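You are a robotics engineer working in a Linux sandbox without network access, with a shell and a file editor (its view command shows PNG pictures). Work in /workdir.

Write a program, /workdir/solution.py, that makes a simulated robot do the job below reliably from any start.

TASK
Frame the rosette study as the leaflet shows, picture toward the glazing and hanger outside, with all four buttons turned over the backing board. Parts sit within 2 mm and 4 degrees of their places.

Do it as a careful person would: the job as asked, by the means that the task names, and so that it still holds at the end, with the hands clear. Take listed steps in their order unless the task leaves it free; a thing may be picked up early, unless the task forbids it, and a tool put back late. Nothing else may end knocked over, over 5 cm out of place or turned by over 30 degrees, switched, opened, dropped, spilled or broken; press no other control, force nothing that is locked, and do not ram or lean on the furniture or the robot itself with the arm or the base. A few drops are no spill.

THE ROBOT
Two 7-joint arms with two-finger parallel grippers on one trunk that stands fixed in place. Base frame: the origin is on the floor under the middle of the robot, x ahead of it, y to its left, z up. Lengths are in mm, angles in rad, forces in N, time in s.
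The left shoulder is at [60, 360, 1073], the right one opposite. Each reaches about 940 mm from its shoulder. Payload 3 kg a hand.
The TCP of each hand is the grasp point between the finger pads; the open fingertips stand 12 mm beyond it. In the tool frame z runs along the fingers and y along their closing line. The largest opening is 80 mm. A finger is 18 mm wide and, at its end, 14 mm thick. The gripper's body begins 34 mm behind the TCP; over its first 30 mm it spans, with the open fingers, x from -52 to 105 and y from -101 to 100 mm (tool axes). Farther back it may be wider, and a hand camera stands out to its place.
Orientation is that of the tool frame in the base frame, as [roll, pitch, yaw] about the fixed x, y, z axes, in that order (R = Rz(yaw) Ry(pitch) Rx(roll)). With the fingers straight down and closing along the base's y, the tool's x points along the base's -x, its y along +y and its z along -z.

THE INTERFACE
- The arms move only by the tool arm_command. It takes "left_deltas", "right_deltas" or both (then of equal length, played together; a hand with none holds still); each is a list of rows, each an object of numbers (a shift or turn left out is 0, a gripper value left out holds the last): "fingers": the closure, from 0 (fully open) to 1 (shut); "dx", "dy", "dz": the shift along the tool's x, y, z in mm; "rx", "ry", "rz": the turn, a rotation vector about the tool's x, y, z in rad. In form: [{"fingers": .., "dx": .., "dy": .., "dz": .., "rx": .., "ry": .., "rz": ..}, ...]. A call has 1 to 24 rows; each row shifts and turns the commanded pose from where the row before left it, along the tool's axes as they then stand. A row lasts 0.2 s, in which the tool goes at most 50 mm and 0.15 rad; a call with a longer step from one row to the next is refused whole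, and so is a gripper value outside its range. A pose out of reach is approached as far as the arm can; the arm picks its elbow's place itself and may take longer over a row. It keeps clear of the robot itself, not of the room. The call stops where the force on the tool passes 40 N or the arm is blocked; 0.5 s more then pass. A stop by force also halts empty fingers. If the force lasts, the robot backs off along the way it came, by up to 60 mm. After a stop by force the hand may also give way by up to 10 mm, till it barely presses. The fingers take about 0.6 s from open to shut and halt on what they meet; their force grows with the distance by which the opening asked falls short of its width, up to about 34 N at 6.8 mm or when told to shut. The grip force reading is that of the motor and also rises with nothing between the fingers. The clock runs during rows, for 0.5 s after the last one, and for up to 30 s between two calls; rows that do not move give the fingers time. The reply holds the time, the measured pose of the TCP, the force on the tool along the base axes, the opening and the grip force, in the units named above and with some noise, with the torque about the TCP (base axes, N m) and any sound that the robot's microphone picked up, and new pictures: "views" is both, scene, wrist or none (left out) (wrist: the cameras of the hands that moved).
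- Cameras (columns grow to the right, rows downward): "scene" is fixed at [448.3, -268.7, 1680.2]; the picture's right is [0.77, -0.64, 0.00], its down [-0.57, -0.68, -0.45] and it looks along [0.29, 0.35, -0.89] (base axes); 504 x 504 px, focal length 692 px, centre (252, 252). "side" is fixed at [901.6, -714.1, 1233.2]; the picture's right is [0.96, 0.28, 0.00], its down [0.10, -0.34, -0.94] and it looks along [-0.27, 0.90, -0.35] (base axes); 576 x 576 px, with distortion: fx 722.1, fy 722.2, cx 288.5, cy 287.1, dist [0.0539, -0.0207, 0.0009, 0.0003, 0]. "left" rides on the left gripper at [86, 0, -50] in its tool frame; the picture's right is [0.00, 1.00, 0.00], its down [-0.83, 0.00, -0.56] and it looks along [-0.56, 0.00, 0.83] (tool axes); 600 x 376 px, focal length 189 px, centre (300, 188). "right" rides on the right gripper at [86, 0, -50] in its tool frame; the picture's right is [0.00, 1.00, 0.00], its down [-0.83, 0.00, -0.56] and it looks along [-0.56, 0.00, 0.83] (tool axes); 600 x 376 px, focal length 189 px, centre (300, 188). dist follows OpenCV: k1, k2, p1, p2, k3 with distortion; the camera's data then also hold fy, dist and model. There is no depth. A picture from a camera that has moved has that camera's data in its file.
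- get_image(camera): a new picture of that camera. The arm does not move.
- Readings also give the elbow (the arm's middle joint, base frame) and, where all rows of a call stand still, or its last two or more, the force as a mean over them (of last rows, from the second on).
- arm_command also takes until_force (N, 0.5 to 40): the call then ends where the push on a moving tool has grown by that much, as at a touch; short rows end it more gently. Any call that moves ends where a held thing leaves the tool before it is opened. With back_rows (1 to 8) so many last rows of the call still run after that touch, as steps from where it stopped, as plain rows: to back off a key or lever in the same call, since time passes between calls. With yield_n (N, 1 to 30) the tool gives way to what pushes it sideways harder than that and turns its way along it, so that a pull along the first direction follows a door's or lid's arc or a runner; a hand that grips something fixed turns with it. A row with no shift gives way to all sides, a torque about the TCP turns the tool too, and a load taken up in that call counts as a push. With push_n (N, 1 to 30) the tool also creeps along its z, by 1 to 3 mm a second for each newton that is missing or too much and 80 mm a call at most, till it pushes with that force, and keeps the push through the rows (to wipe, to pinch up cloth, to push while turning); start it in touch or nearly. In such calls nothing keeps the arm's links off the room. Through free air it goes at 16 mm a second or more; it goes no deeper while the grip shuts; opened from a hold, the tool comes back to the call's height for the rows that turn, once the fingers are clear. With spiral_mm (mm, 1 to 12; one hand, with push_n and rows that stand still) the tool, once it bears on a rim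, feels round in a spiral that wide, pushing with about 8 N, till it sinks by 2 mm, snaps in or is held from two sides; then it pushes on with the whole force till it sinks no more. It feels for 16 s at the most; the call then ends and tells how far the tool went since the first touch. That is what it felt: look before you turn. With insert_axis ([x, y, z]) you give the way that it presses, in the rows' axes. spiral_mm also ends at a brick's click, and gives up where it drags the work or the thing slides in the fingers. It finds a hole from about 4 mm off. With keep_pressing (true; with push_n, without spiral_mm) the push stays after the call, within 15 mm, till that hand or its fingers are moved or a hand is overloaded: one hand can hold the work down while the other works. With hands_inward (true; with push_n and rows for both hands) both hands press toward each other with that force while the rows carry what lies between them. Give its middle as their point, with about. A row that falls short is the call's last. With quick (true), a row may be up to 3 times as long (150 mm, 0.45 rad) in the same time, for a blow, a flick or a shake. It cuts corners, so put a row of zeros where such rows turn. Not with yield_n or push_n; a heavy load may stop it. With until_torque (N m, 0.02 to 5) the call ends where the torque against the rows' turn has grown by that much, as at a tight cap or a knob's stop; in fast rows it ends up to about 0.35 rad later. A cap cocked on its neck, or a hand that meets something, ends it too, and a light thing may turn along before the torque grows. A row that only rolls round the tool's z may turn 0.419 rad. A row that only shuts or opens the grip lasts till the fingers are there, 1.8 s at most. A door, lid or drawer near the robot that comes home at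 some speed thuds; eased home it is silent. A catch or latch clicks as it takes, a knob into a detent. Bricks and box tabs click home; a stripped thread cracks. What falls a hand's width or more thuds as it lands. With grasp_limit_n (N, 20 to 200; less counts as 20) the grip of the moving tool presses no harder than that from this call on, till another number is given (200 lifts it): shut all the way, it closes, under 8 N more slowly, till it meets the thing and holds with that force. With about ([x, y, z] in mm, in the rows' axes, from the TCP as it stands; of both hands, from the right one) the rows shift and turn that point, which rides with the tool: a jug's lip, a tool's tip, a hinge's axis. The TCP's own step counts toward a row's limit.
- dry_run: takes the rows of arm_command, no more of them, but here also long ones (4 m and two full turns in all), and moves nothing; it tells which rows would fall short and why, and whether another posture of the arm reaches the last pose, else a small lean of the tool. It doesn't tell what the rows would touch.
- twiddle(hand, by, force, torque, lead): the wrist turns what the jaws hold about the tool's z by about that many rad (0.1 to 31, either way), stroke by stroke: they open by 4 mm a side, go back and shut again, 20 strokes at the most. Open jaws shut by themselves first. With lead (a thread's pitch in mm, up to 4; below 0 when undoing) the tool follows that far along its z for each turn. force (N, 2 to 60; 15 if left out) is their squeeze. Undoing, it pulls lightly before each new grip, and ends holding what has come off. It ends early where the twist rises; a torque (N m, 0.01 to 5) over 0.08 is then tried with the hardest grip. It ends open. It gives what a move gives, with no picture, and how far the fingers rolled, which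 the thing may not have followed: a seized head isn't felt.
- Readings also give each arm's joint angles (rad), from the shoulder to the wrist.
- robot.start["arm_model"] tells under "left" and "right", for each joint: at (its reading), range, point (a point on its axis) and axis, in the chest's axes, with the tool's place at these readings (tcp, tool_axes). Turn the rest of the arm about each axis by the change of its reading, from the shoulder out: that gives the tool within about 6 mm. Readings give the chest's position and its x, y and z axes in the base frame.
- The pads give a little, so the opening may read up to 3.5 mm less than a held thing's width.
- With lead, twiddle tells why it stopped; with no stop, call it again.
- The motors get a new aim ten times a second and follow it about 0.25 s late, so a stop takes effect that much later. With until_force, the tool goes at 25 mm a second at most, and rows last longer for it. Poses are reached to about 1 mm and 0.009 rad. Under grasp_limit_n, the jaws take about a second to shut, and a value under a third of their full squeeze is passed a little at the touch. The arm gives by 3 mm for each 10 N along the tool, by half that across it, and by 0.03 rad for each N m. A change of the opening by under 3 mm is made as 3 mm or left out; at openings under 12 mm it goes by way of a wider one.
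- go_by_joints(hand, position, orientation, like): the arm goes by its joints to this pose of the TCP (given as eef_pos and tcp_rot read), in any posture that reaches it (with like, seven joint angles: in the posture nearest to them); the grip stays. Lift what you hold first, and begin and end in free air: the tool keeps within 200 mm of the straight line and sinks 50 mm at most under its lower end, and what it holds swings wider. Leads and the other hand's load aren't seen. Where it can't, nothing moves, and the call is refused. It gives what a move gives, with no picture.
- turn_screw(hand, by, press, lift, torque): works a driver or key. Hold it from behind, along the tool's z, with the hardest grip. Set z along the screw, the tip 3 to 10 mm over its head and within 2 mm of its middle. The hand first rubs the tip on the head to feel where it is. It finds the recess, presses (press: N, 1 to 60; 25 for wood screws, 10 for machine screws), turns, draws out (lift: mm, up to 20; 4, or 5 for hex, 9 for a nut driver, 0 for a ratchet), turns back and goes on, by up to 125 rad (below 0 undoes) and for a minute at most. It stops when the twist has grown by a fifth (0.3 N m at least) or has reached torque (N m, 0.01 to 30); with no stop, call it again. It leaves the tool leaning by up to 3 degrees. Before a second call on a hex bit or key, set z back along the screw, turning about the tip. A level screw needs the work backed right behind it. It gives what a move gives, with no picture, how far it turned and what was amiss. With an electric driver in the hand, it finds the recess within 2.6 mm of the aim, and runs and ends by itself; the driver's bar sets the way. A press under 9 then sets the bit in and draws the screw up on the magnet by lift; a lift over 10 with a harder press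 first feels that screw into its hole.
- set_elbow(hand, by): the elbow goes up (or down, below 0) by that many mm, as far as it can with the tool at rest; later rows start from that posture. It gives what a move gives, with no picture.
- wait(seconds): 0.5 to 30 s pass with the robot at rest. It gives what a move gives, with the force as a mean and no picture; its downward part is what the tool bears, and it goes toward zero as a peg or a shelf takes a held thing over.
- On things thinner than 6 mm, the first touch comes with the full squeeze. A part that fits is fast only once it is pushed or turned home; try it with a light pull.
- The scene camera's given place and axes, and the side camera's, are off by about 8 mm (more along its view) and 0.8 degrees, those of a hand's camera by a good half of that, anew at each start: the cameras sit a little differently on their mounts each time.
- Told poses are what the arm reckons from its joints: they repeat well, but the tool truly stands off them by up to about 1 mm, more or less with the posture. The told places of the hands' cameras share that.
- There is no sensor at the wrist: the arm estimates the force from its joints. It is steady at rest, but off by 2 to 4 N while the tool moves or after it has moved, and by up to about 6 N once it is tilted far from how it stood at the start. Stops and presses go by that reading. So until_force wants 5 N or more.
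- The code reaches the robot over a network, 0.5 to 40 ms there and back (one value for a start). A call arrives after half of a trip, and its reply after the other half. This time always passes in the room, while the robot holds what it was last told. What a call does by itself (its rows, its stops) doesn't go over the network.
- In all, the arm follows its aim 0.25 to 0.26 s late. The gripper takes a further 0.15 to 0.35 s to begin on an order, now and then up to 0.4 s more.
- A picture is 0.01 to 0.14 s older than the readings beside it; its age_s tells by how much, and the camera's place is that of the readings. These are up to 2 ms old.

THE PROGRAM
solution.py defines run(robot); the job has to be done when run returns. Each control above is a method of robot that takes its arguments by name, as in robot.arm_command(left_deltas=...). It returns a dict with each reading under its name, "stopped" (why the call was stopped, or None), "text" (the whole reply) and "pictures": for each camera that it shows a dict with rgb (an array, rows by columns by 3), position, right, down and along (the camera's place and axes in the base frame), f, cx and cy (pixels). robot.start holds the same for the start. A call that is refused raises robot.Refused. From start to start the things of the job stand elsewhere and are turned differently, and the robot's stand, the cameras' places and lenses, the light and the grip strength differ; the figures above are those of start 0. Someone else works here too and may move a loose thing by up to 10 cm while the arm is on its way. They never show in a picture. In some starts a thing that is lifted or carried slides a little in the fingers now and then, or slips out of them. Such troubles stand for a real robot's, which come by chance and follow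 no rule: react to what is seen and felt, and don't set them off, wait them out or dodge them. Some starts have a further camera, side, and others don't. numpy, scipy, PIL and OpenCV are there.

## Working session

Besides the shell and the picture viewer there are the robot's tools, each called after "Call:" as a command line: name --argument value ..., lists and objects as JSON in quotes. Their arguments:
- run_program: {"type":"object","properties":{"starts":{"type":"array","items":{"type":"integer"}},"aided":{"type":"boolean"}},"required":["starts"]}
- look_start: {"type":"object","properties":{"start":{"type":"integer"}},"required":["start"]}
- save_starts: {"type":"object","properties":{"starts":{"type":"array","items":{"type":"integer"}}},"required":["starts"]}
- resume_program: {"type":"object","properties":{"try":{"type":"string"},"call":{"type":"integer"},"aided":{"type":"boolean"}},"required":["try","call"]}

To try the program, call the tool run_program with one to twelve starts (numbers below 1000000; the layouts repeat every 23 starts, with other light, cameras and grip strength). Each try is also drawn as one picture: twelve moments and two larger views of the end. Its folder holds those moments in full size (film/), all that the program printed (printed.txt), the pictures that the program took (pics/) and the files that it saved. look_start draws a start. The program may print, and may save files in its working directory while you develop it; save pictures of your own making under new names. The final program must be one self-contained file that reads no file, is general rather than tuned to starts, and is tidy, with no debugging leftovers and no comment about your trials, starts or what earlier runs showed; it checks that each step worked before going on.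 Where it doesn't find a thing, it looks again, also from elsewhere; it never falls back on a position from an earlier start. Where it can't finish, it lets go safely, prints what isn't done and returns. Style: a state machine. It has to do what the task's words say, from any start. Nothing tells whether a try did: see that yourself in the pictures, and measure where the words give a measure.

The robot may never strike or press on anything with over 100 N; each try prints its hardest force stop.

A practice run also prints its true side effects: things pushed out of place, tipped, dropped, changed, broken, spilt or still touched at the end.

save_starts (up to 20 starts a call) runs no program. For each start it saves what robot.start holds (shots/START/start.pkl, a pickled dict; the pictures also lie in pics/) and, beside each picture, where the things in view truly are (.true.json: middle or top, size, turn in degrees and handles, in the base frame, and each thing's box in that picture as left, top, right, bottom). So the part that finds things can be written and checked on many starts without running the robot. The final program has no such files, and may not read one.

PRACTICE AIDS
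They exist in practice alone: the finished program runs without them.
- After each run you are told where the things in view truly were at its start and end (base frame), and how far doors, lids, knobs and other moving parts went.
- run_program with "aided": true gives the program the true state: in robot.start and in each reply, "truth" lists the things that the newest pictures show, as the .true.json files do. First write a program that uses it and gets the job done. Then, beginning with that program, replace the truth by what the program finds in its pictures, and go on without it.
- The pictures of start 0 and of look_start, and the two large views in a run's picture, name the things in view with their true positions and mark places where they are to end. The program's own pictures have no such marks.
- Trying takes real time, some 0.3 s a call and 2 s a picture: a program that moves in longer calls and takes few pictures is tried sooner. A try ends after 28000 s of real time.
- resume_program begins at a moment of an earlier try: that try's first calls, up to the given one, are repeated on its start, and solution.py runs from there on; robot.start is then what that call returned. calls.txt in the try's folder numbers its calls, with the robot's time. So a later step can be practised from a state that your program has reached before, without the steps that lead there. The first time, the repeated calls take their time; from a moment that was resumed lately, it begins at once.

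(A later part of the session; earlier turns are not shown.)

View /workdir/v/a.jpg

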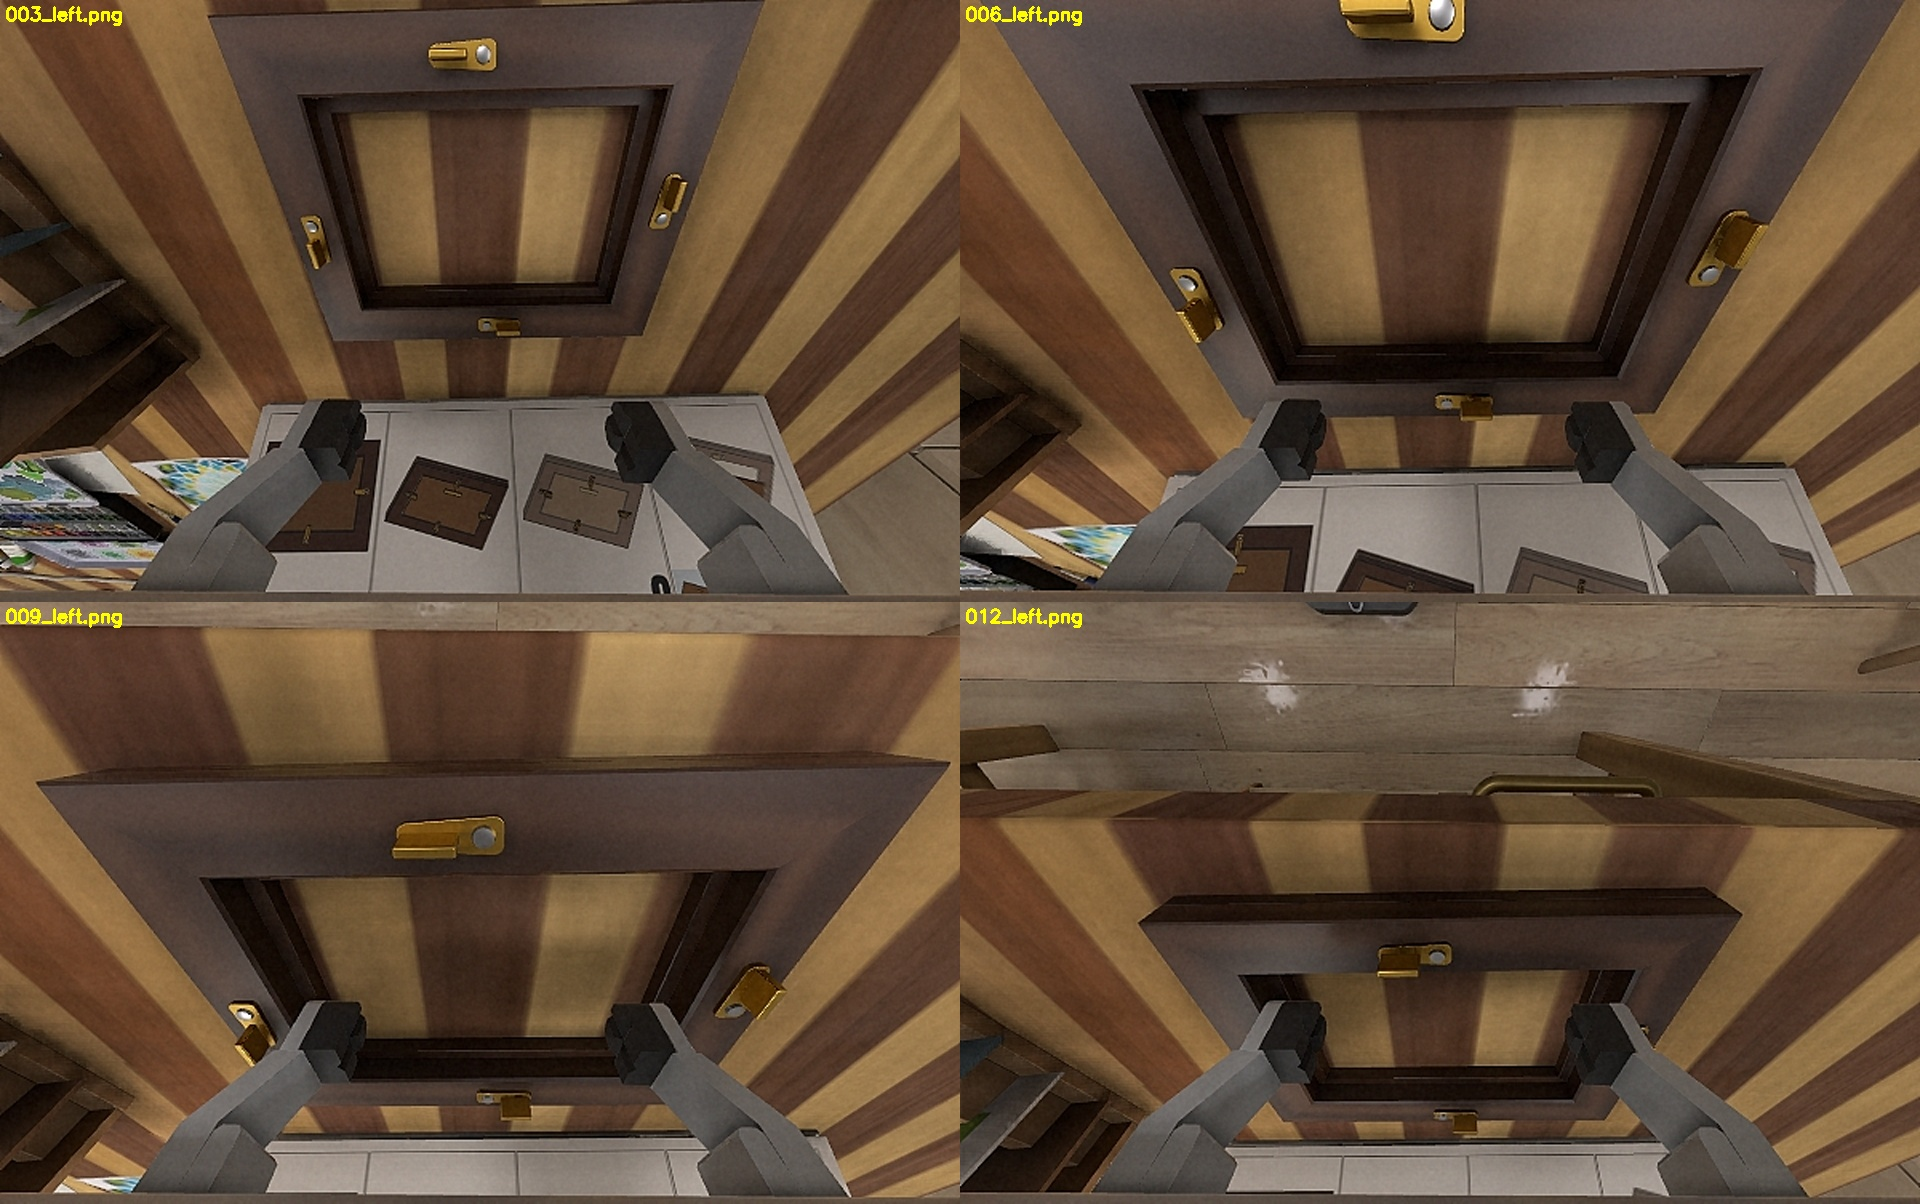

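View /workdir/v/b.jpg

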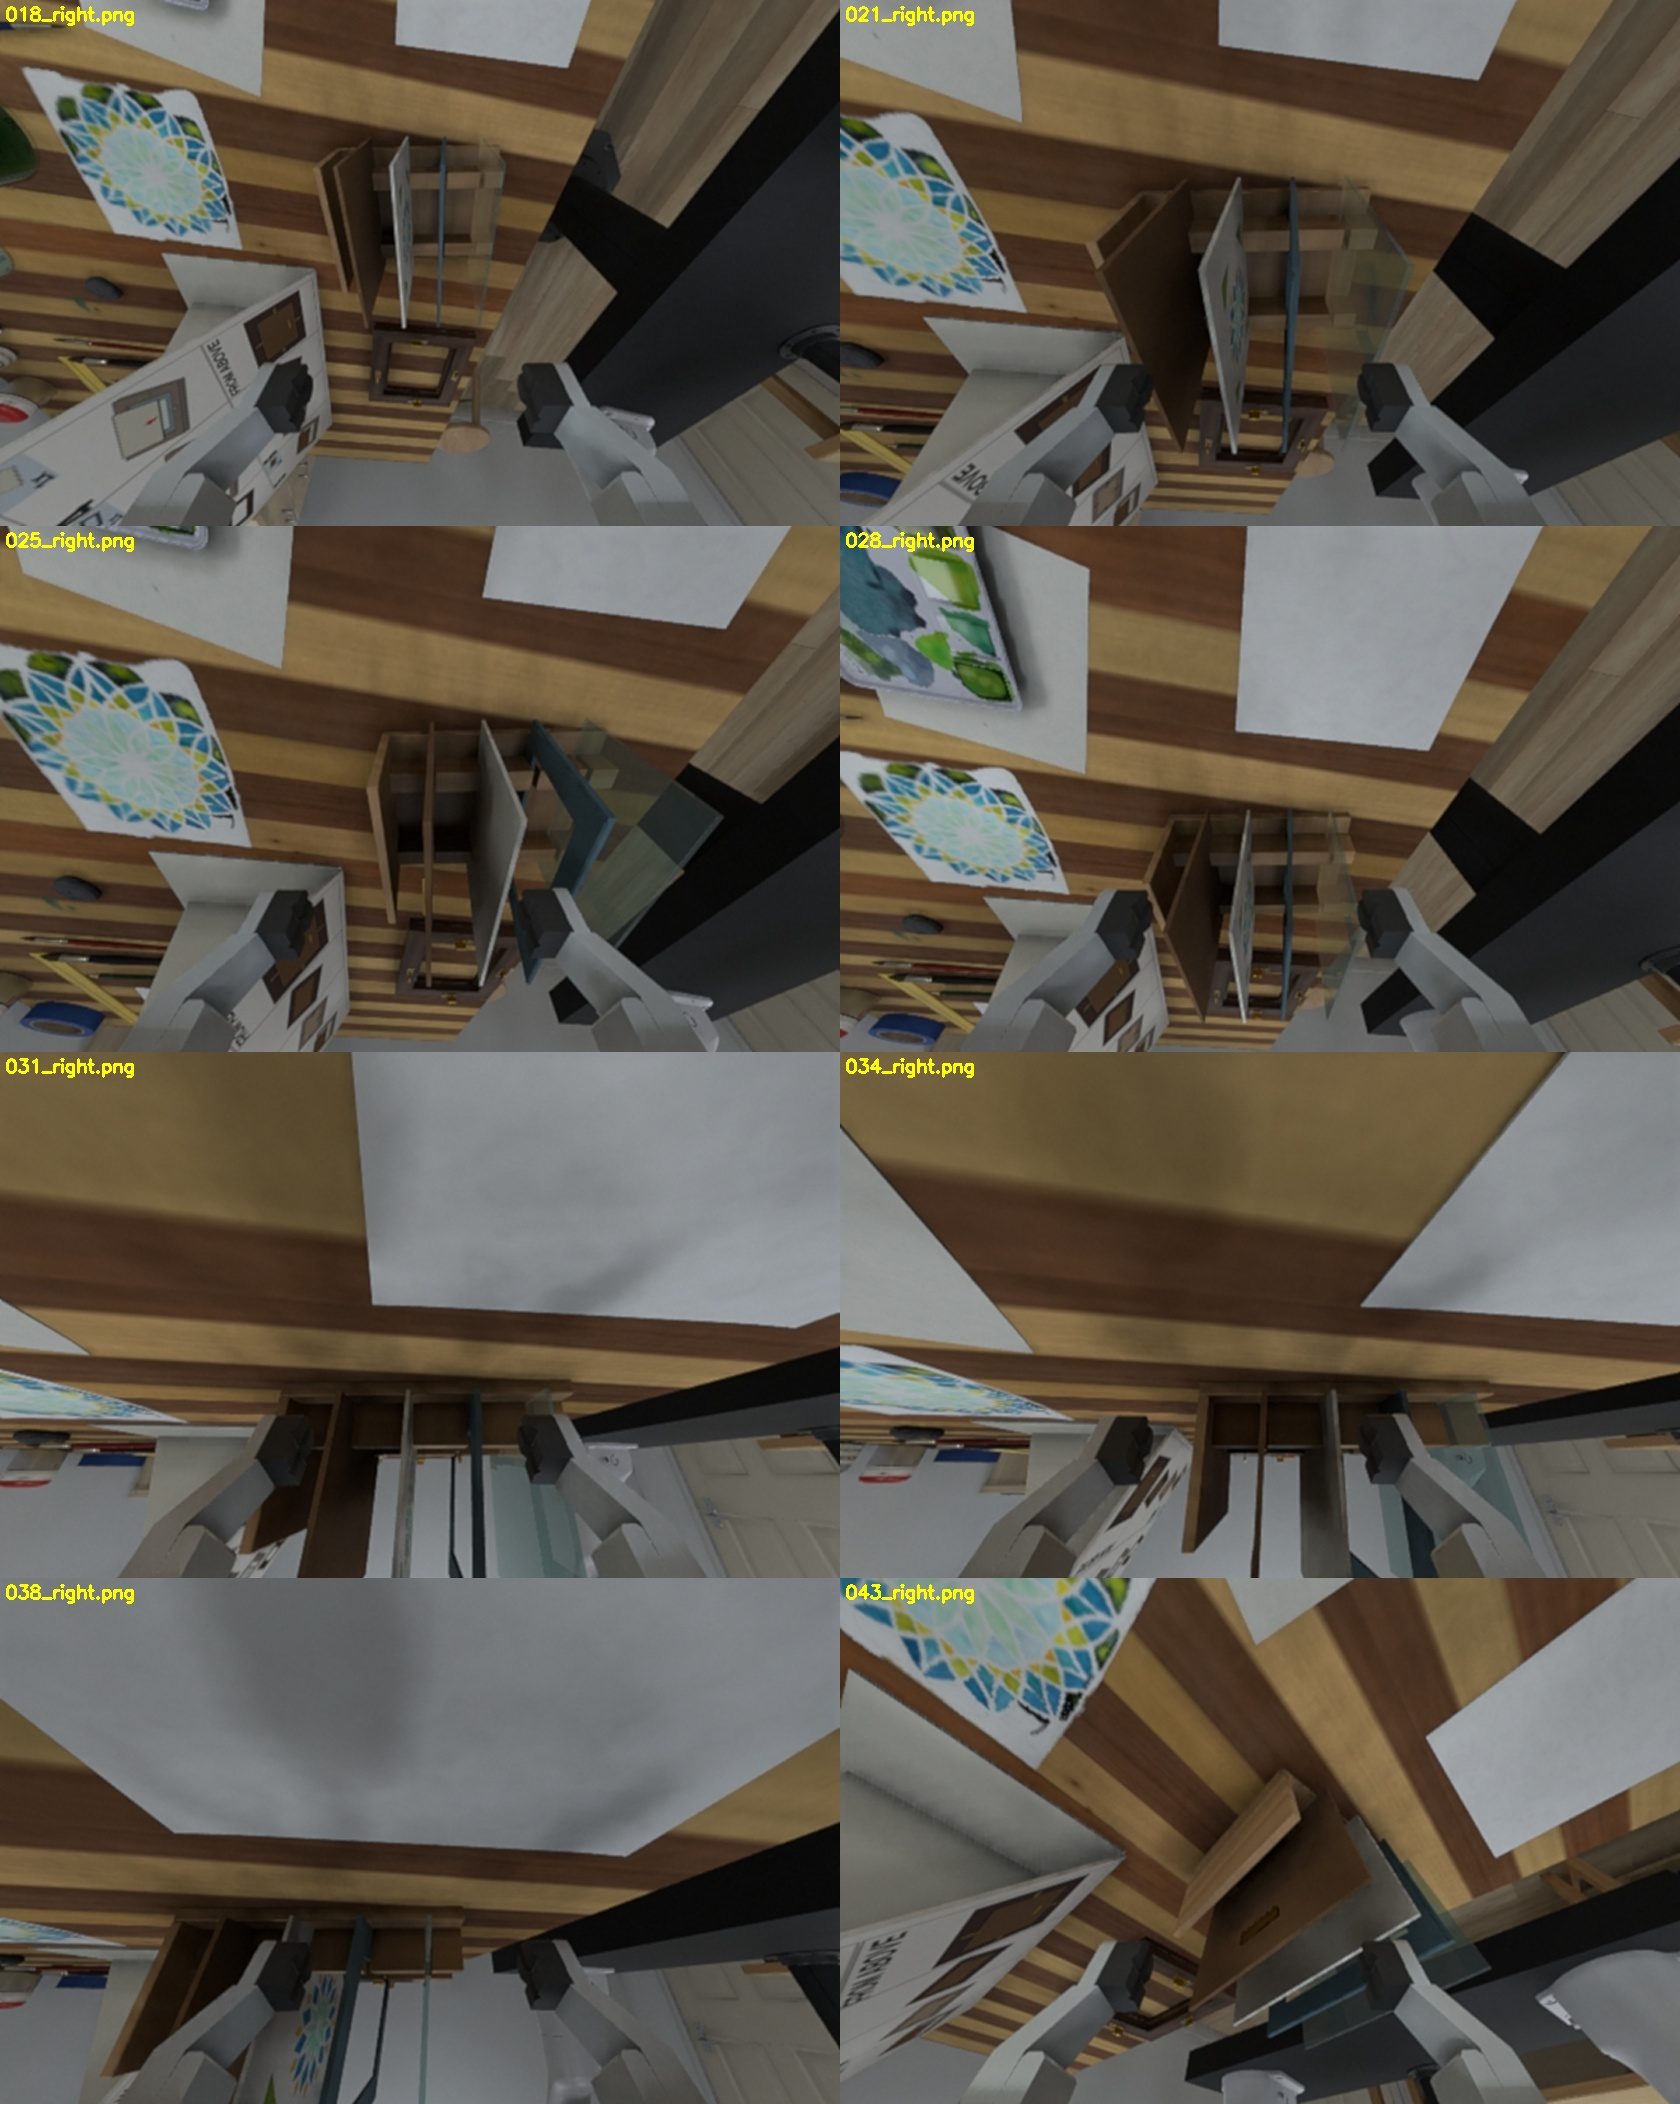

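```bash
cd /workdir; cat > meas.py <<'E'
import numpy as np, cv2, json, glob
from scipy.spatial.transform import Rotation as Rot
from scipy.optimize import least_squares
from scipy.ndimage import map_coordinates
def load(f):
    j=json.load(open(f[:-4]+'.json')); im=cv2.imread(f)[...,::-1].astype(np.float32)
    return dict(im=im,p=np.array(j['position']),R=Rot.from_matrix(np.array([j['right'],j['down'],j['along']]).T).as_matrix(),f=j['f'],c=np.array([j['cx'],j['cy']])-0.5)
def proj(v,P,he):
    R=v['R']@Rot.from_rotvec(he[3:6]).as_matrix(); p=v['p']+v['R']@he[:3]
    q=(P-p)@R
    return v['c']+v['f']*q[...,:2]/np.maximum(q[...,2:],1)
def edges(v,A,B,he,rng,n=14):
    out=[]
    for k,(a,b) in enumerate(zip(A,B)):
        for t in (np.arange(n)+.5)/n*.9+.05:
            u=proj(v,a+(b-a)*t,he); d=proj(v,a+(b-a)*(t+.001),he)-u; d/=np.linalg.norm(d); nn=np.array([-d[1],d[0]])
            if not(10<u[0]<590 and 10<u[1]<360): continue
            if u[1]>243 and abs(u[0]-300)>60: continue
            s=np.arange(-rng-1,rng+1.01,.25); w=np.arange(-3,4)
            X=u+s[:,None,None]*nn+w[None,:,None]*d
            pr=cv2.remap(v['im'],X[...,0].astype('f4'),X[...,1].astype('f4'),cv2.INTER_CUBIC).mean(1)
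            g=np.linalg.norm(pr[4:]-pr[:-4],axis=1); ss=s[2:-2]
            i=np.argmax(g)
            if i in(0,len(g)-1) or g[i]<5: continue
            o=ss[i]+.25*.5*(g[i-1]-g[i+1])/(g[i-1]-2*g[i]+g[i+1])
            out.append((k,t,*(u+o*nn),*nn))
    return np.array(out)
def rect(a,b,z):
    c=np.array([[a,b,z],[-a,b,z],[-a,-b,z],[a,-b,z]],float); return c,np.roll(c,-1,0)
def model(x):
    R=Rot.from_euler('z',x[3],degrees=True).as_matrix()
    rs=[rect(x[4],x[5],0),rect(x[6],x[7],0)]
    return [np.vstack([r[i] for r in rs])@R.T+x[:3] for i in (0,1)]
def draw(v,A,B,he,s=3,gain=1.5):
    im=cv2.resize(np.clip(v['im'][...,::-1]*gain,0,255).astype('u1'),None,fx=s,fy=s,interpolation=cv2.INTER_CUBIC)
    for a,b in zip(A,B):
        for t in np.linspace(0,1,int(np.linalg.norm(b-a)/2)+2):
            u=(proj(v,a+(b-a)*t,he)+.5)*s-.5
            if abs(u).max()<1e4: cv2.circle(im,tuple(np.round(u*16).astype(int)),8,(0,255,0),-1,cv2.LINE_AA,4)
    return im
if __name__=='__main__':
    V=[load(f) for f in sorted(glob.glob('runs/003_start16/pics/*left.png'))]
    x=np.array([507,163,778,-88,102,80,76,54,0,0,0,0,0,0.])
    for rng in (8,6,4,3,2,2,2):
        M=[edges(v,*model(x),x[8:],rng if i else 2) for i,v in enumerate(V)]
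        def res(x):
            A,B=model(x); r=[]
            for v,m in zip(V,M):
                k=m[:,0].astype(int); P=A[k]+(B[k]-A[k])*m[:,1:2]
                r.append(((proj(v,P,x[8:])-m[:,2:4])*m[:,4:6]).sum(1))
            return np.concatenate(r+[x[8:11]/4,x[11:]/.01,[(x[4]-102)*30,(x[2]-778)*1]])
        s=least_squares(res,x,loss='cauchy',f_scale=max(.5,rng/4)); x=s.x
        print(np.round(x,3),np.median(abs(s.fun)))
    # per-view free pose, outer size fixed
    for v in V[1:]:
        y=x.copy()
        for rng in (2,2):
            m=edges(v,*model(y),y[8:],rng)
            def res(z):
                A,B=model(z); k=m[:,0].astype(int); P=A[k]+(B[k]-A[k])*m[:,1:2]
                return np.concatenate([((proj(v,P,z[8:])-m[:,2:4])*m[:,4:6]).sum(1),(z[:4]-x[:4])*10,(z[4:6]-[102,80])*30,(z[8:11]-x[8:11])/5,(z[11:]-x[11:])/.02])
            s=least_squares(res,y,loss='soft_l1',f_scale=.3); y=s.x
        print(np.round(y[4:],3),np.median(abs(s.fun))); v['he']=y[8:]
    import pickle; pickle.dump((x,V),open('v/m.pkl','wb'))
    cv2.imwrite('v/a.jpg',draw(V[2],*model(x),V[2]['he'],3,1.8))
E
python3 meas.py
```

```text
[ 5.07647e+02  1.63745e+02  7.77862e+02 -8.86600e+01  1.01993e+02
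  7.97920e+01  7.65270e+01  5.46930e+01  6.45000e-01  1.45500e+00
  2.15300e+00  2.00000e-03 -9.00000e-03 -2.00000e-03] 0.765683033859532
[ 5.08032e+02  1.63807e+02  7.77750e+02 -8.84400e+01  1.01987e+02
  7.94920e+01  7.64570e+01  5.49200e+01  8.35000e-01  1.95200e+00
  2.62900e+00  4.00000e-03 -8.00000e-03 -1.00000e-02] 0.5798919981888793
[ 5.06391e+02  1.63079e+02  7.77858e+02 -8.84780e+01  1.01993e+02
  7.92820e+01  7.64810e+01  5.47960e+01  4.74000e-01  8.86000e-01
  1.70800e+00  5.00000e-03 -1.00000e-02 -1.00000e-02] 0.5484882574348537
[ 5.06078e+02  1.62697e+02  7.77932e+02 -8.84580e+01  1.01996e+02
  7.94900e+01  7.64580e+01  5.50340e+01  2.23000e-01  3.26000e-01
  1.35000e+00  3.00000e-03 -1.00000e-02 -1.10000e-02] 0.43710975150366355
[ 5.05891e+02  1.62367e+02  7.77989e+02 -8.84510e+01  1.01998e+02
  7.95940e+01  7.64550e+01  5.51850e+01  6.20000e-02 -5.60000e-02
  1.16000e+00  2.00000e-03 -1.10000e-02 -1.10000e-02] 0.40622991406520714
[ 5.05817e+02  1.62280e+02  7.77990e+02 -8.84730e+01  1.01998e+02
  7.95620e+01  7.64750e+01  5.51690e+01  5.30000e-02 -7.90000e-02
  1.12200e+00  3.00000e-03 -1.10000e-02 -1.10000e-02] 0.38045721233076585
[ 5.05956e+02  1.62398e+02  7.77993e+02 -8.84430e+01  1.01998e+02
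  7.96470e+01  7.64430e+01  5.52290e+01  5.50000e-02 -8.30000e-02
  1.17800e+00  2.00000e-03 -1.00000e-02 -1.10000e-02] 0.374536216073684
[ 1.01999e+02  8.00010e+01  7.56880e+01  5.43480e+01 -3.74000e+00
  1.50400e+00  1.71800e+00  7.00000e-03  4.00000e-03 -5.00000e-03] 0.13974571798537122
[ 1.0200e+02  8.0001e+01  7.6680e+01  5.5244e+01  1.4330e+00  5.4200e-01
  1.2310e+00  6.0000e-03 -1.6000e-02 -1.9000e-02] 0.06128334233235941
[ 1.0200e+02  8.0001e+01  7.6536e+01  5.4900e+01  8.3600e-01 -3.7000e-02
  8.0300e-01  6.0000e-03 -1.5000e-02 -1.3000e-02] 0.15922418351164214
[ 1.0200e+02  8.0000e+01  7.6290e+01  5.4281e+01 -6.8300e-01  3.8500e-01
  1.4420e+00  2.0000e-03 -8.0000e-03 -3.0000e-03] 0.15871020962730148
```

View /workdir/v/a.jpg

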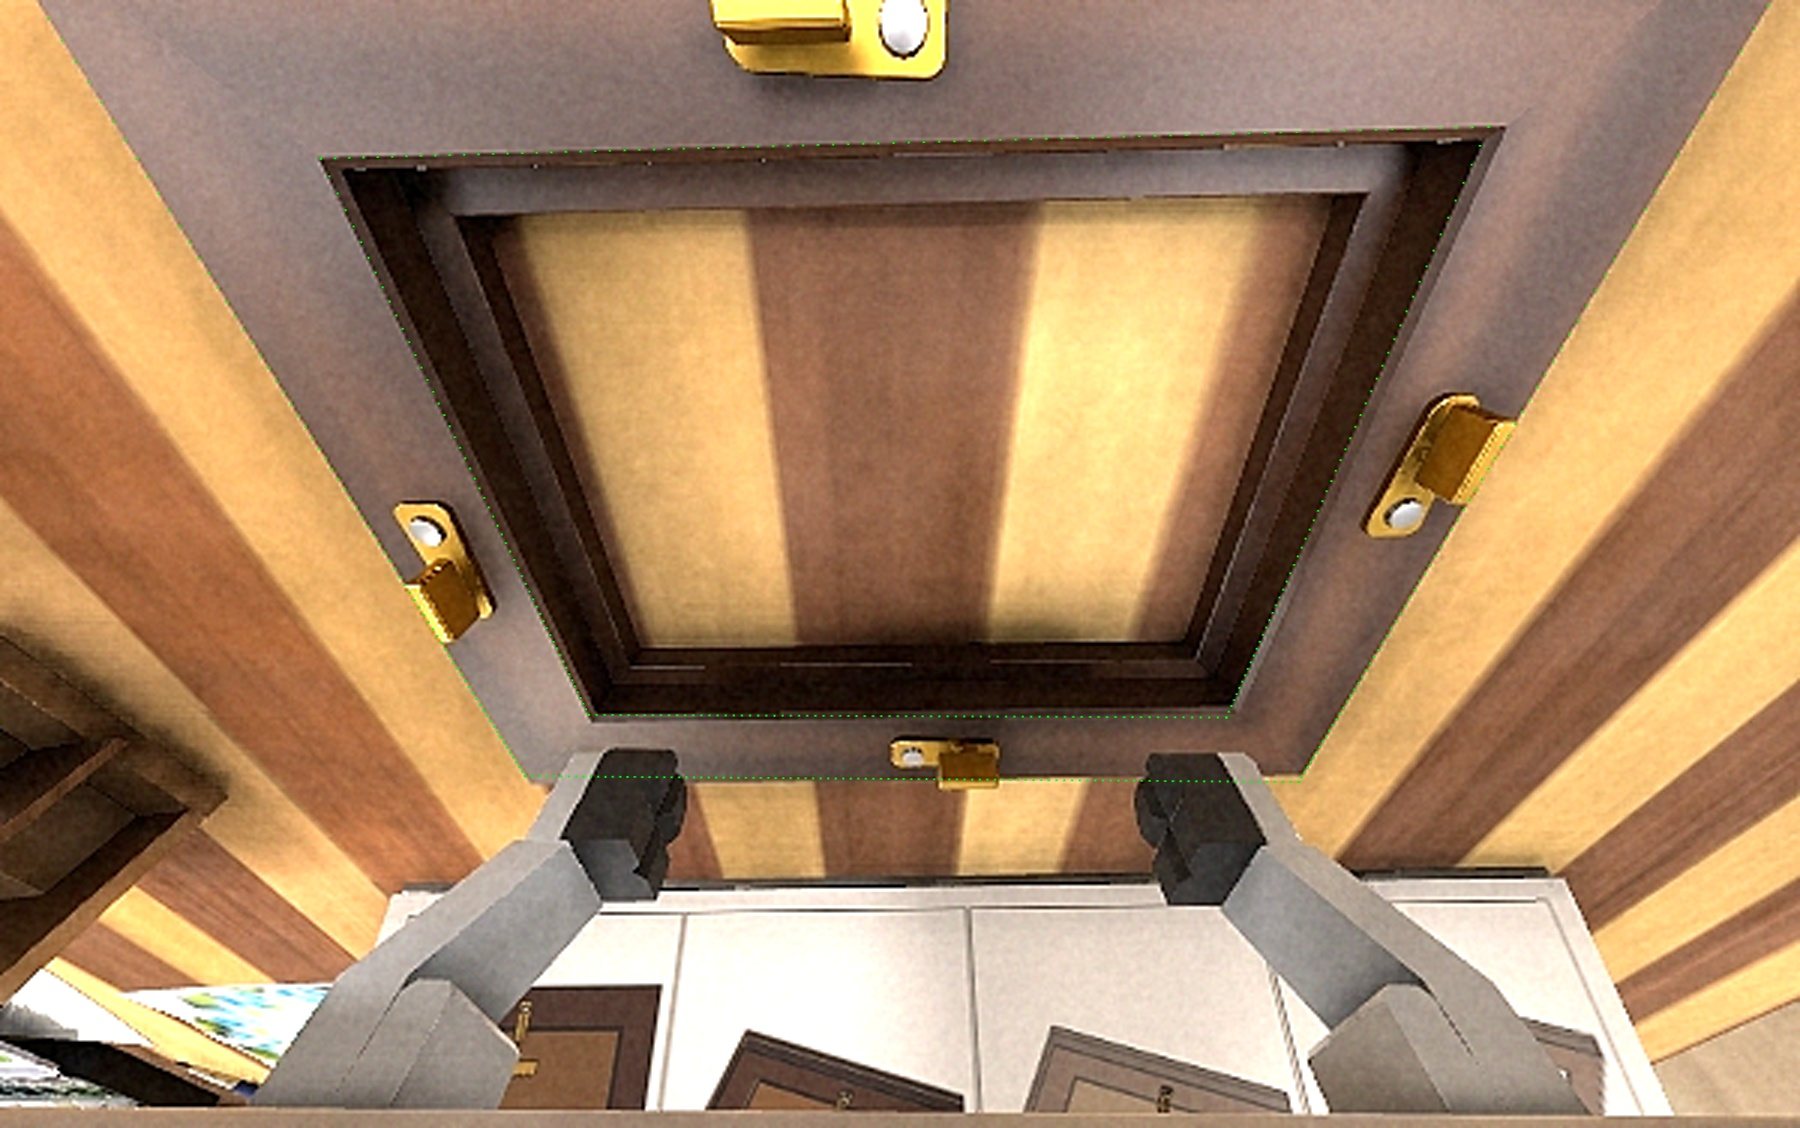

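```bash
cd /workdir; cat > ex.py <<'E'
import numpy as np, pickle, os, time
from scipy.spatial.transform import Rotation as Rot
np.set_printoptions(precision=2,suppress=True,linewidth=170)
def pose(r,h): return np.array(r[h+'_eef_pos'],float), Rot.from_euler('xyz',r[h+'_tcp_rot']).as_matrix()
def Rz(a): return Rot.from_euler('z',a,degrees=True).as_matrix()
def Ry(a): return Rot.from_euler('y',a,degrees=True).as_matrix()
def Rx(a): return Rot.from_euler('x',a,degrees=True).as_matrix()
DOWN=np.diag([-1.,1,-1])
class Bot:
    def __init__(s,robot):
        s.r=robot; s.last=robot.start; s.cmd={h:pose(s.last,h) for h in('left','right')}; s.log=[]; s.T={}; s.tr(s.last)
    def tr(s,r):
        for t in r.get('truth',[]): s.T[t['name']]=t
    def rows(s,h,way,v=40,w=.14):
        p0,R0=s.cmd[h]; rows=[]
        for p,R,*f in way:
            p=np.array(p,float); rv=Rot.from_matrix(R0.T@R).as_rotvec()
            n=int(max(np.linalg.norm(p-p0)/v,np.linalg.norm(rv)/w))+1
            for i in range(n):
                d=(R0@Rot.from_rotvec(rv*i/n).as_matrix()).T@(p-p0)/n
                rows.append(dict(zip(['dx','dy','dz','rx','ry','rz'],map(float,[*d,*(rv/n)]))))
                if f: rows[-1]['fingers']=1-f[0]/80
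            p0,R0=p,R
        s.cmd[h]=(p0,R0)
        return rows
    def path(s,h,way,v=40,w=.14,still=0,**k):
        rows=s.rows(h,way,v,w)+[{}]*still
        for i in range(0,len(rows),24):
            s.last=s.r.arm_command(**{h+'_deltas':rows[i:i+24]},**k)
            if s.last['stopped']:
                print('STOP',s.last['stopped']); s.cmd[h]=pose(s.last,h); break
        return s.last
    def move(s,h,p,R,**k): return s.path(h,[(p,R)],**k)
    def grip(s,h,w,n=1,**k):
        s.last=s.r.arm_command(**{h+'_deltas':[{'fingers':1-w/80}]*n},**k); return s.last
    def err(s,h,tag=''):
        p,R=pose(s.last,h); pc,Rc=s.cmd[h]
        ex=[l for l in s.last['text'].split('\n') if not l.startswith(('time','left_','right_','chest','left j','right j'))]
        print(tag,'t',s.last['time'],'dp',p-pc,'dr',np.degrees(Rot.from_matrix(R@Rc.T).as_rotvec()),'F',s.last[h+'_contact_force'],'open',s.last[h+'_opening'],s.last[h+'_finger_force'],ex)
    def snap(s,c):
        r=s.r.get_image(camera=c); s.tr(r); s.log.append((c,{k:v for k,v in s.last.items() if k!='pictures'},r)); return r
    def save(s): pickle.dump(s.log,open('log.pkl','wb'))
E
cat > solution.py <<'E'
import sys; sys.path.insert(0,'/workdir')
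from ex import *
def run(robot):
    b=Bot(robot); h='left'
    b.move('right',[450,-400,1100],DOWN)
    c=np.array([507,163,778.])
    for yaw,pit,rol,d,sh in [(0,0,0,150,25),(0,20,0,130,0),(0,20,0,190,0),(60,20,0,140,0),(-80,20,0,140,0),(-80,0,0,150,30),(-90,30,0,120,0),(-90,20,20,160,0),(0,10,-20,160,0)]:
        R=Rz(yaw)@Rx(rol)@DOWN@Ry(pit)
        al=R@np.array([-.56,0,.83]); cam=c-al*d-sh*R[:,0]; p=cam-R@[86,0,-50]
        b.move(h,p,R); b.err(h,str(p))
        for i in range(3):
            b.last=robot.wait(seconds=.5); b.err(h)
        b.snap(h)
    b.save()
E
```

```text
(no output)
```

Call:
run_program --starts '[16,39]' --aided true

```text
start 16: the program ran to its end; ended at 47 s after 46 calls; force stops 0; side effects: none; picture: runs/004_start16/film.png
truly, at the start (base frame, mm): picture frame middle [507.0, 163.0, 769.0], turned -88.0 degrees; glazing pane middle [496.0, -145.0, 821.0], turned -79.0 degrees; window mount middle [533.0, -138.0, 821.0], turned -79.0 degrees; rosette study middle [567.0, -131.0, 821.0], turned -79.0 degrees; backing board middle [603.0, -124.0, 821.0], turned -79.0 degrees; framing leaflet middle [762.0, 191.0, 893.0], turned -88.0 degrees; back turn button middle [572.0, 175.0, 782.0], turned to 0.0 degrees (shut 0.0, open 90.0); framing rack middle [555.0, -133.0, 797.0], turned -79.0 degrees; paper towel middle [770.0, -295.0, 760.0], its own corners [[717.0, -214.0, 761.0], [690.0, -351.0, 760.0], [823.0, -377.0, 760.0], [849.0, -239.0, 761.0]], 100% lying open; blank sheet middle [530.0, -360.0, 760.0], its own corners [[449.0, -283.0, 761.0], [461.0, -448.0, 761.0], [610.0, -437.0, 761.0], [599.0, -273.0, 761.0]], 100% lying open; left turn button middle [494.0, 251.0, 782.0], turned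 to 0.0 degrees (shut 0.0, open 90.0); mixing flap middle [790.0, -365.0, 772.0], turned to 180.0 degrees (shut 0.0, open 180.0); right turn button middle [519.0, 75.0, 782.0], turned to 0.0 degrees (shut 0.0, open 90.0); front turn button middle [441.0, 151.0, 782.0], turned to 0.0 degrees (shut 0.0, open 90.0); bronze pan middle [861.0, -275.0, 767.0], turned -90.0 degrees; copper pan middle [861.0, -291.0, 767.0], turned -90.0 degrees
truly, at the end (base frame, mm): picture frame middle [507.0, 163.0, 769.0], turned -88.0 degrees; glazing pane middle [496.0, -145.0, 821.0], turned -79.0 degrees; window mount middle [533.0, -138.0, 821.0], turned -79.0 degrees; rosette study middle [567.0, -131.0, 821.0], turned -79.0 degrees; backing board middle [603.0, -124.0, 821.0], turned -79.0 degrees; back turn button middle [572.0, 175.0, 782.0], turned to 0.0 degrees (shut 0.0, open 90.0); left turn button middle [494.0, 251.0, 782.0], turned to 0.0 degrees (shut 0.0, open 90.0); front turn button middle [441.0, 151.0, 782.0], turned to 0.0 degrees (shut 0.0, open 90.0); right turn button middle [519.0, 75.0, 782.0], turned to 0.0 degrees (shut 0.0, open 90.0); brush drawer middle [596.0, 240.0, 648.0], slid to 0.0 (shut 0.0, open 300.0); framing leaflet middle [762.0, 191.0, 893.0], turned -88.0 degrees; framing rack middle [555.0, -133.0, 797.0], turned -79.0 degrees; blank sheet middle [530.0, -360.0, 760.0], its own corners [[449.0, -283.0, 761.0], [461.0, -448.0, 761.0], [610.0, -437.0, 761.0], [599.0, -273.0, 761.0]], 100% lying open
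truly, parts that move: back turn button turns from 0 (shut) to 90 (open) degrees: 0 at the start, 0 to 0 on the way, 0 at the end; left turn button turns from 0 (shut) to 90 (open) degrees: 0 at the start, 0 to 0 on the way, 0 at the end; mixing flap turns from 0 (shut) to 180 (open) degrees: 180 at the start, 180 to 180 on the way, 180 at the end; right turn button turns from 0 (shut) to 90 (open) degrees: 0 at the start, 0 to 0 on the way, 0 at the end; front turn button turns from 0 (shut) to 90 (open) degrees: 0 at the start, 0 to 0 on the way, 0 at the end; brush drawer slides from 0 (shut) to 300 (open) mm: 0 at the start, 0 to 0 on the way, 0 at the end
   0.02] F [1.2, 1.2, 0.2] open 80.0 0.1 []
 t 14.1 dp [-0.17  0.   -0.28] dr [-0.3  -0.    0.02] F [1.2, 1.2, 0.2] open 80.0 0.1 []
 t 15.1 dp [-0.17  0.   -0.28] dr [-0.3  -0.    0.02] F [1.2, 1.2, 0.2] open 80.0 0.1 []
[521.89 188.79 837.61] t 17.3 dp [0.01 0.11 0.39] dr [-0.04 -0.08  0.17] F [0.6, 1.1, 2.0] open 80.0 0.1 []
 t 18.3 dp [0.01 0.11 0.39] dr [-0.08  0.08  0.18] F [0.8, 1.2, 1.9] open 80.0 0.1 []
 t 19.4 dp [0.01 0.11 0.39] dr [-0.08  0.08  0.18] F [0.9, 1.1, 1.9] open 80.0 0.1 []
 t 20.4 dp [0.01 0.11 0.39] dr [-0.08  0.08  0.18] F [0.8, 1.0, 1.9] open 80.0 0.0 []
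[512.17 133.67 837.61] t 24.6 dp [-0.57 -0.27  0.19] dr [-0.13  0.06 -0.39] F [0.8, -0.1, -1.7] open 80.0 0.1 []
 t 25.6 dp [-0.37 -0.27  0.19] dr [-0.13  0.06 -0.1 ] F [0.9, -0.1, -1.6] open 80.0 0.0 []
 t 26.6 dp [-0.37 -0.27  0.19] dr [-0.13  0.06 -0.1 ] F [0.8, -0.1, -1.6] open 80.0 0.1 []
 t 27.6 dp [-0.37 -0.27  0.19] dr [-0.13  0.06 -0.1 ] F [1.0, -0.1, -1.7] open 80.0 0.1 []
[512.56 131.49 852.5 ] t 29.0 dp [-0.46 -0.19 -0.4 ] dr [-0.22 -0.07 -0.02] F [-1.2, 1.1, 0.3] open 80.0 0.1 []
 t 30.0 dp [-0.16 -0.59  0.  ] dr [-0.11 -0.05 -0.02] F [-1.2, 1.2, 0.4] open 80.0 0.1 []
 t 31.0 dp [-0.26 -0.59  0.  ] dr [-0.11 -0.05 -0.02] F [-1.3, 1.1, 0.5] open 80.0 0.0 []
 t 32.0 dp [-0.16 -0.59  0.  ] dr [-0.11 -0.05 -0.02] F [-1.2, 1.1, 0.5] open 80.0 0.1 []
[507.   121.92 811.55] t 33.5 dp [ 0.4  -0.42  0.85] dr [ 0.02  0.28 -0.06] F [1.2, 1.0, -0.3] open 80.0 0.1 []
 t 34.5 dp [ 0.1  -0.32  0.55] dr [-0.09  0.18 -0.  ] F [1.0, 1.3, -0.4] open 80.0 0.0 []
 t 35.5 dp [ 0.1  -0.32  0.55] dr [-0.09  0.28  0.06] F [0.9, 1.3, -0.5] open 80.0 0.2 []
 t 36.5 dp [ 0.1  -0.32  0.55] dr [-0.09  0.28  0.06] F [0.9, 1.4, -0.5] open 80.0 0.0 []
[479.97 138.06 852.27] t 37.7 dp [-0.07 -0.56  0.73] dr [-0.33 -0.26 -0.05] F [1.7, -0.2, -0.2] open 80.0 0.0 []
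 t 38.7 dp [-0.07 -0.56  0.33] dr [-0.24 -0.03  0.02] F [1.5, -0.1, -0.1] open 80.0 0.1 []
 t 39.8 dp [ 0.03 -0.56  0.43] dr [-0.24 -0.03  0.02] F [1.5, 0.0, -0.1] open 80.0 0.0 []
 t 40.8 dp [ 0.03 -0.56  0.43] dr [-0.24 -0.03  0.02] F [1.5, 0.0, -0.1] open 80.0 0.0 []
[517.83 191.1  855.21] t 44.0 dp [-0.13 -0.3   0.29] dr [-0.31  0.08  0.09] F [1.7, 0.9, 2.4] open 80.0 0.1 []
 t 45.0 dp [-0.03 -0.1   0.09] dr [-0.19  0.13 -0.1 ] F [1.4, 0.5, 2.5] open 80.0 0.1 []
 t 46.0 dp [-0.03 -0.1   0.09] dr [-0.19  0.13 -0.1 ] F [1.4, 0.4, 2.4] open 80.0 0.1 []
 t 47.0 dp [-0.03 -0.1   0.09] dr [-0.19  0.13 -0.1 ] F [1.4, 0.5, 2.5] open 80.0 0.0 []

start 39: the program ran to its end; ended at 46 s after 46 calls; force stops 0; side effects: none; picture: runs/004_start39/film.png
truly, at the start (base frame, mm): picture frame middle [507.0, 163.0, 769.0], turned -88.0 degrees; glazing pane middle [497.0, -145.0, 821.0], turned -79.0 degrees; window mount middle [533.0, -137.0, 821.0], turned -79.0 degrees; rosette study middle [567.0, -131.0, 821.0], turned -79.0 degrees; backing board middle [603.0, -123.0, 821.0], turned -79.0 degrees; back turn button middle [572.0, 175.0, 782.0], turned to 0.0 degrees (shut 0.0, open 90.0); right turn button middle [519.0, 75.0, 782.0], turned to 0.0 degrees (shut 0.0, open 90.0); front turn button middle [441.0, 151.0, 782.0], turned to 0.0 degrees (shut 0.0, open 90.0); left turn button middle [494.0, 251.0, 782.0], turned to 0.0 degrees (shut 0.0, open 90.0); framing leaflet middle [762.0, 191.0, 893.0], turned -88.0 degrees; blank sheet middle [530.0, -360.0, 760.0], its own corners [[449.0, -283.0, 761.0], [461.0, -448.0, 761.0], [611.0, -437.0, 761.0], [599.0, -272.0, 761.0]], 100% lying open; framing rack middle [555.0, -133.0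, 797.0], turned -79.0 degrees; paper towel middle [770.0, -295.0, 760.0], its own corners [[717.0, -214.0, 761.0], [690.0, -351.0, 760.0], [823.0, -377.0, 760.0], [849.0, -239.0, 761.0]], 100% lying open; mixing flap middle [790.0, -365.0, 772.0], turned to 180.0 degrees (shut 0.0, open 180.0); bronze pan middle [861.0, -275.0, 767.0], turned -90.0 degrees; copper pan middle [861.0, -291.0, 767.0], turned -90.0 degrees
truly, at the end (base frame, mm): picture frame middle [507.0, 163.0, 769.0], turned -88.0 degrees; glazing pane middle [497.0, -145.0, 821.0], turned -79.0 degrees; window mount middle [533.0, -137.0, 821.0], turned -79.0 degrees; rosette study middle [567.0, -131.0, 821.0], turned -79.0 degrees; backing board middle [603.0, -123.0, 821.0], turned -79.0 degrees; back turn button middle [572.0, 175.0, 782.0], turned to 0.0 degrees (shut 0.0, open 90.0); left turn button middle [494.0, 251.0, 782.0], turned to 0.0 degrees (shut 0.0, open 90.0); front turn button middle [441.0, 151.0, 782.0], turned to 0.0 degrees (shut 0.0, open 90.0); right turn button middle [519.0, 75.0, 782.0], turned to 0.0 degrees (shut 0.0, open 90.0); brush drawer middle [596.0, 240.0, 648.0], slid to 0.0 (shut 0.0, open 300.0); framing leaflet middle [762.0, 191.0, 893.0], turned -88.0 degrees; framing rack middle [555.0, -133.0, 797.0], turned -79.0 degrees; blank sheet middle [530.0, -360.0, 760.0], its own corners [[449.0, -283.0, 761.0], [461.0, -448.0, 761.0], [611.0, -437.0, 761.0], [599.0, -272.0, 761.0]], 100% lying open
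truly, parts that move: back turn button turns from 0 (shut) to 90 (open) degrees: 0 at the start, 0 to 0 on the way, 0 at the end; right turn button turns from 0 (shut) to 90 (open) degrees: 0 at the start, 0 to 0 on the way, 0 at the end; front turn button turns from 0 (shut) to 90 (open) degrees: 0 at the start, 0 to 0 on the way, 0 at the end; left turn button turns from 0 (shut) to 90 (open) degrees: 0 at the start, 0 to 0 on the way, 0 at the end; mixing flap turns from 0 (shut) to 180 (open) degrees: 180 at the start, 180 to 180 on the way, 180 at the end; brush drawer slides from 0 (shut) to 300 (open) mm: 0 at the start, 0 to 0 on the way, 0 at the end
3] F [0.6, -0.5, 0.5] open 80.0 0.0 []
 t 13.6 dp [-0.27 -0.1  -0.38] dr [ 0.02 -0.12 -0.33] F [0.5, -0.3, 0.3] open 80.0 0.0 []
 t 14.6 dp [-0.27 -0.1  -0.38] dr [ 0.02 -0.12 -0.33] F [0.4, -0.3, 0.4] open 80.0 0.0 []
[521.89 188.79 837.61] t 16.9 dp [0.01 0.51 0.19] dr [-0.14 -0.02  0.05] F [1.3, 0.1, -0.1] open 80.0 0.1 []
 t 17.9 dp [-0.09  0.51  0.19] dr [-0.14 -0.02  0.05] F [1.0, -0.8, 1.2] open 80.0 0.1 []
 t 18.9 dp [-0.09  0.51  0.19] dr [-0.14 -0.02  0.05] F [0.9, -0.9, 1.2] open 80.0 0.0 []
 t 19.9 dp [-0.09  0.41  0.19] dr [-0.14 -0.02  0.05] F [0.7, -0.7, 1.3] open 80.0 0.1 []
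[512.17 133.67 837.61] t 24.1 dp [ 0.13 -0.27  0.09] dr [-0.12  0.   -0.18] F [1.2, 0.6, 0.2] open 80.0 0.0 []
 t 25.1 dp [ 0.23 -0.27  0.19] dr [-0.12  0.    0.1 ] F [1.6, 0.2, 0.2] open 80.0 0.1 []
 t 26.2 dp [ 0.23 -0.27  0.19] dr [-0.12  0.    0.1 ] F [1.7, 0.3, 0.2] open 80.0 0.1 []
 t 27.2 dp [ 0.23 -0.27  0.19] dr [-0.12  0.    0.1 ] F [1.5, 0.4, 0.0] open 80.0 0.0 []
[512.56 131.49 852.5 ] t 28.3 dp [-0.06  0.31 -0.4 ] dr [ 0.15 -0.18 -0.13] F [0.6, -0.5, 0.8] open 80.0 0.1 []
 t 29.4 dp [-0.06  0.21 -0.3 ] dr [ 0.15 -0.18 -0.13] F [1.4, -1.2, 1.2] open 80.0 0.1 []
 t 30.4 dp [-0.06  0.21 -0.3 ] dr [ 0.15 -0.18 -0.13] F [1.4, -1.3, 1.0] open 80.0 0.1 []
 t 31.4 dp [-0.06  0.21 -0.3 ] dr [ 0.15 -0.18 -0.13] F [1.3, -1.3, 1.2] open 80.0 0.0 []
[507.   121.92 811.55] t 32.8 dp [-0.1  -0.02  0.85] dr [-0.09 -0.03 -0.01] F [0.5, -1.0, -0.6] open 80.0 0.1 []
 t 33.8 dp [ 0.1  -0.02 -0.35] dr [-0.21 -0.03 -0.12] F [0.7, -0.1, 0.9] open 80.0 0.1 []
 t 34.8 dp [ 0.1  -0.02 -0.35] dr [-0.21 -0.03 -0.12] F [0.7, 0.0, 1.1] open 80.0 0.0 []
 t 35.9 dp [ 0.1  -0.02 -0.35] dr [-0.21 -0.03 -0.12] F [0.9, 0.1, 1.1] open 80.0 0.1 []
[479.97 138.06 852.27] t 37.0 dp [-0.17 -0.16  0.53] dr [-0.23 -0.09  0.17] F [3.0, -0.9, 2.4] open 80.0 0.0 []
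 t 38.0 dp [0.03 0.04 0.03] dr [-0.03  0.16  0.25] F [2.3, -0.1, 2.7] open 80.0 0.0 []
 t 39.1 dp [ 0.03 -0.06  0.03] dr [-0.03  0.16  0.25] F [2.3, -0.3, 2.4] open 80.0 0.1 []
 t 40.1 dp [ 0.03 -0.06  0.03] dr [-0.03  0.16  0.25] F [2.4, -0.2, 2.6] open 80.0 0.0 []
[517.83 191.1  855.21] t 43.3 dp [-0.03 -0.6  -0.21] dr [-0.1  -0.1  -0.01] F [0.2, -1.4, 0.3] open 80.0 0.0 []
 t 44.3 dp [-0.13 -0.3   0.19] dr [-0.04 -0.11 -0.02] F [1.3, -1.7, 1.1] open 80.0 0.1 []
 t 45.3 dp [-0.23 -0.3   0.19] dr [-0.04 -0.11 -0.02] F [1.3, -1.6, 1.2] open 80.0 0.1 []
 t 46.3 dp [-0.23 -0.3   0.19] dr [-0.04 -0.11 -0.02] F [1.4, -1.6, 1.1] open 80.0 0.1 []
```

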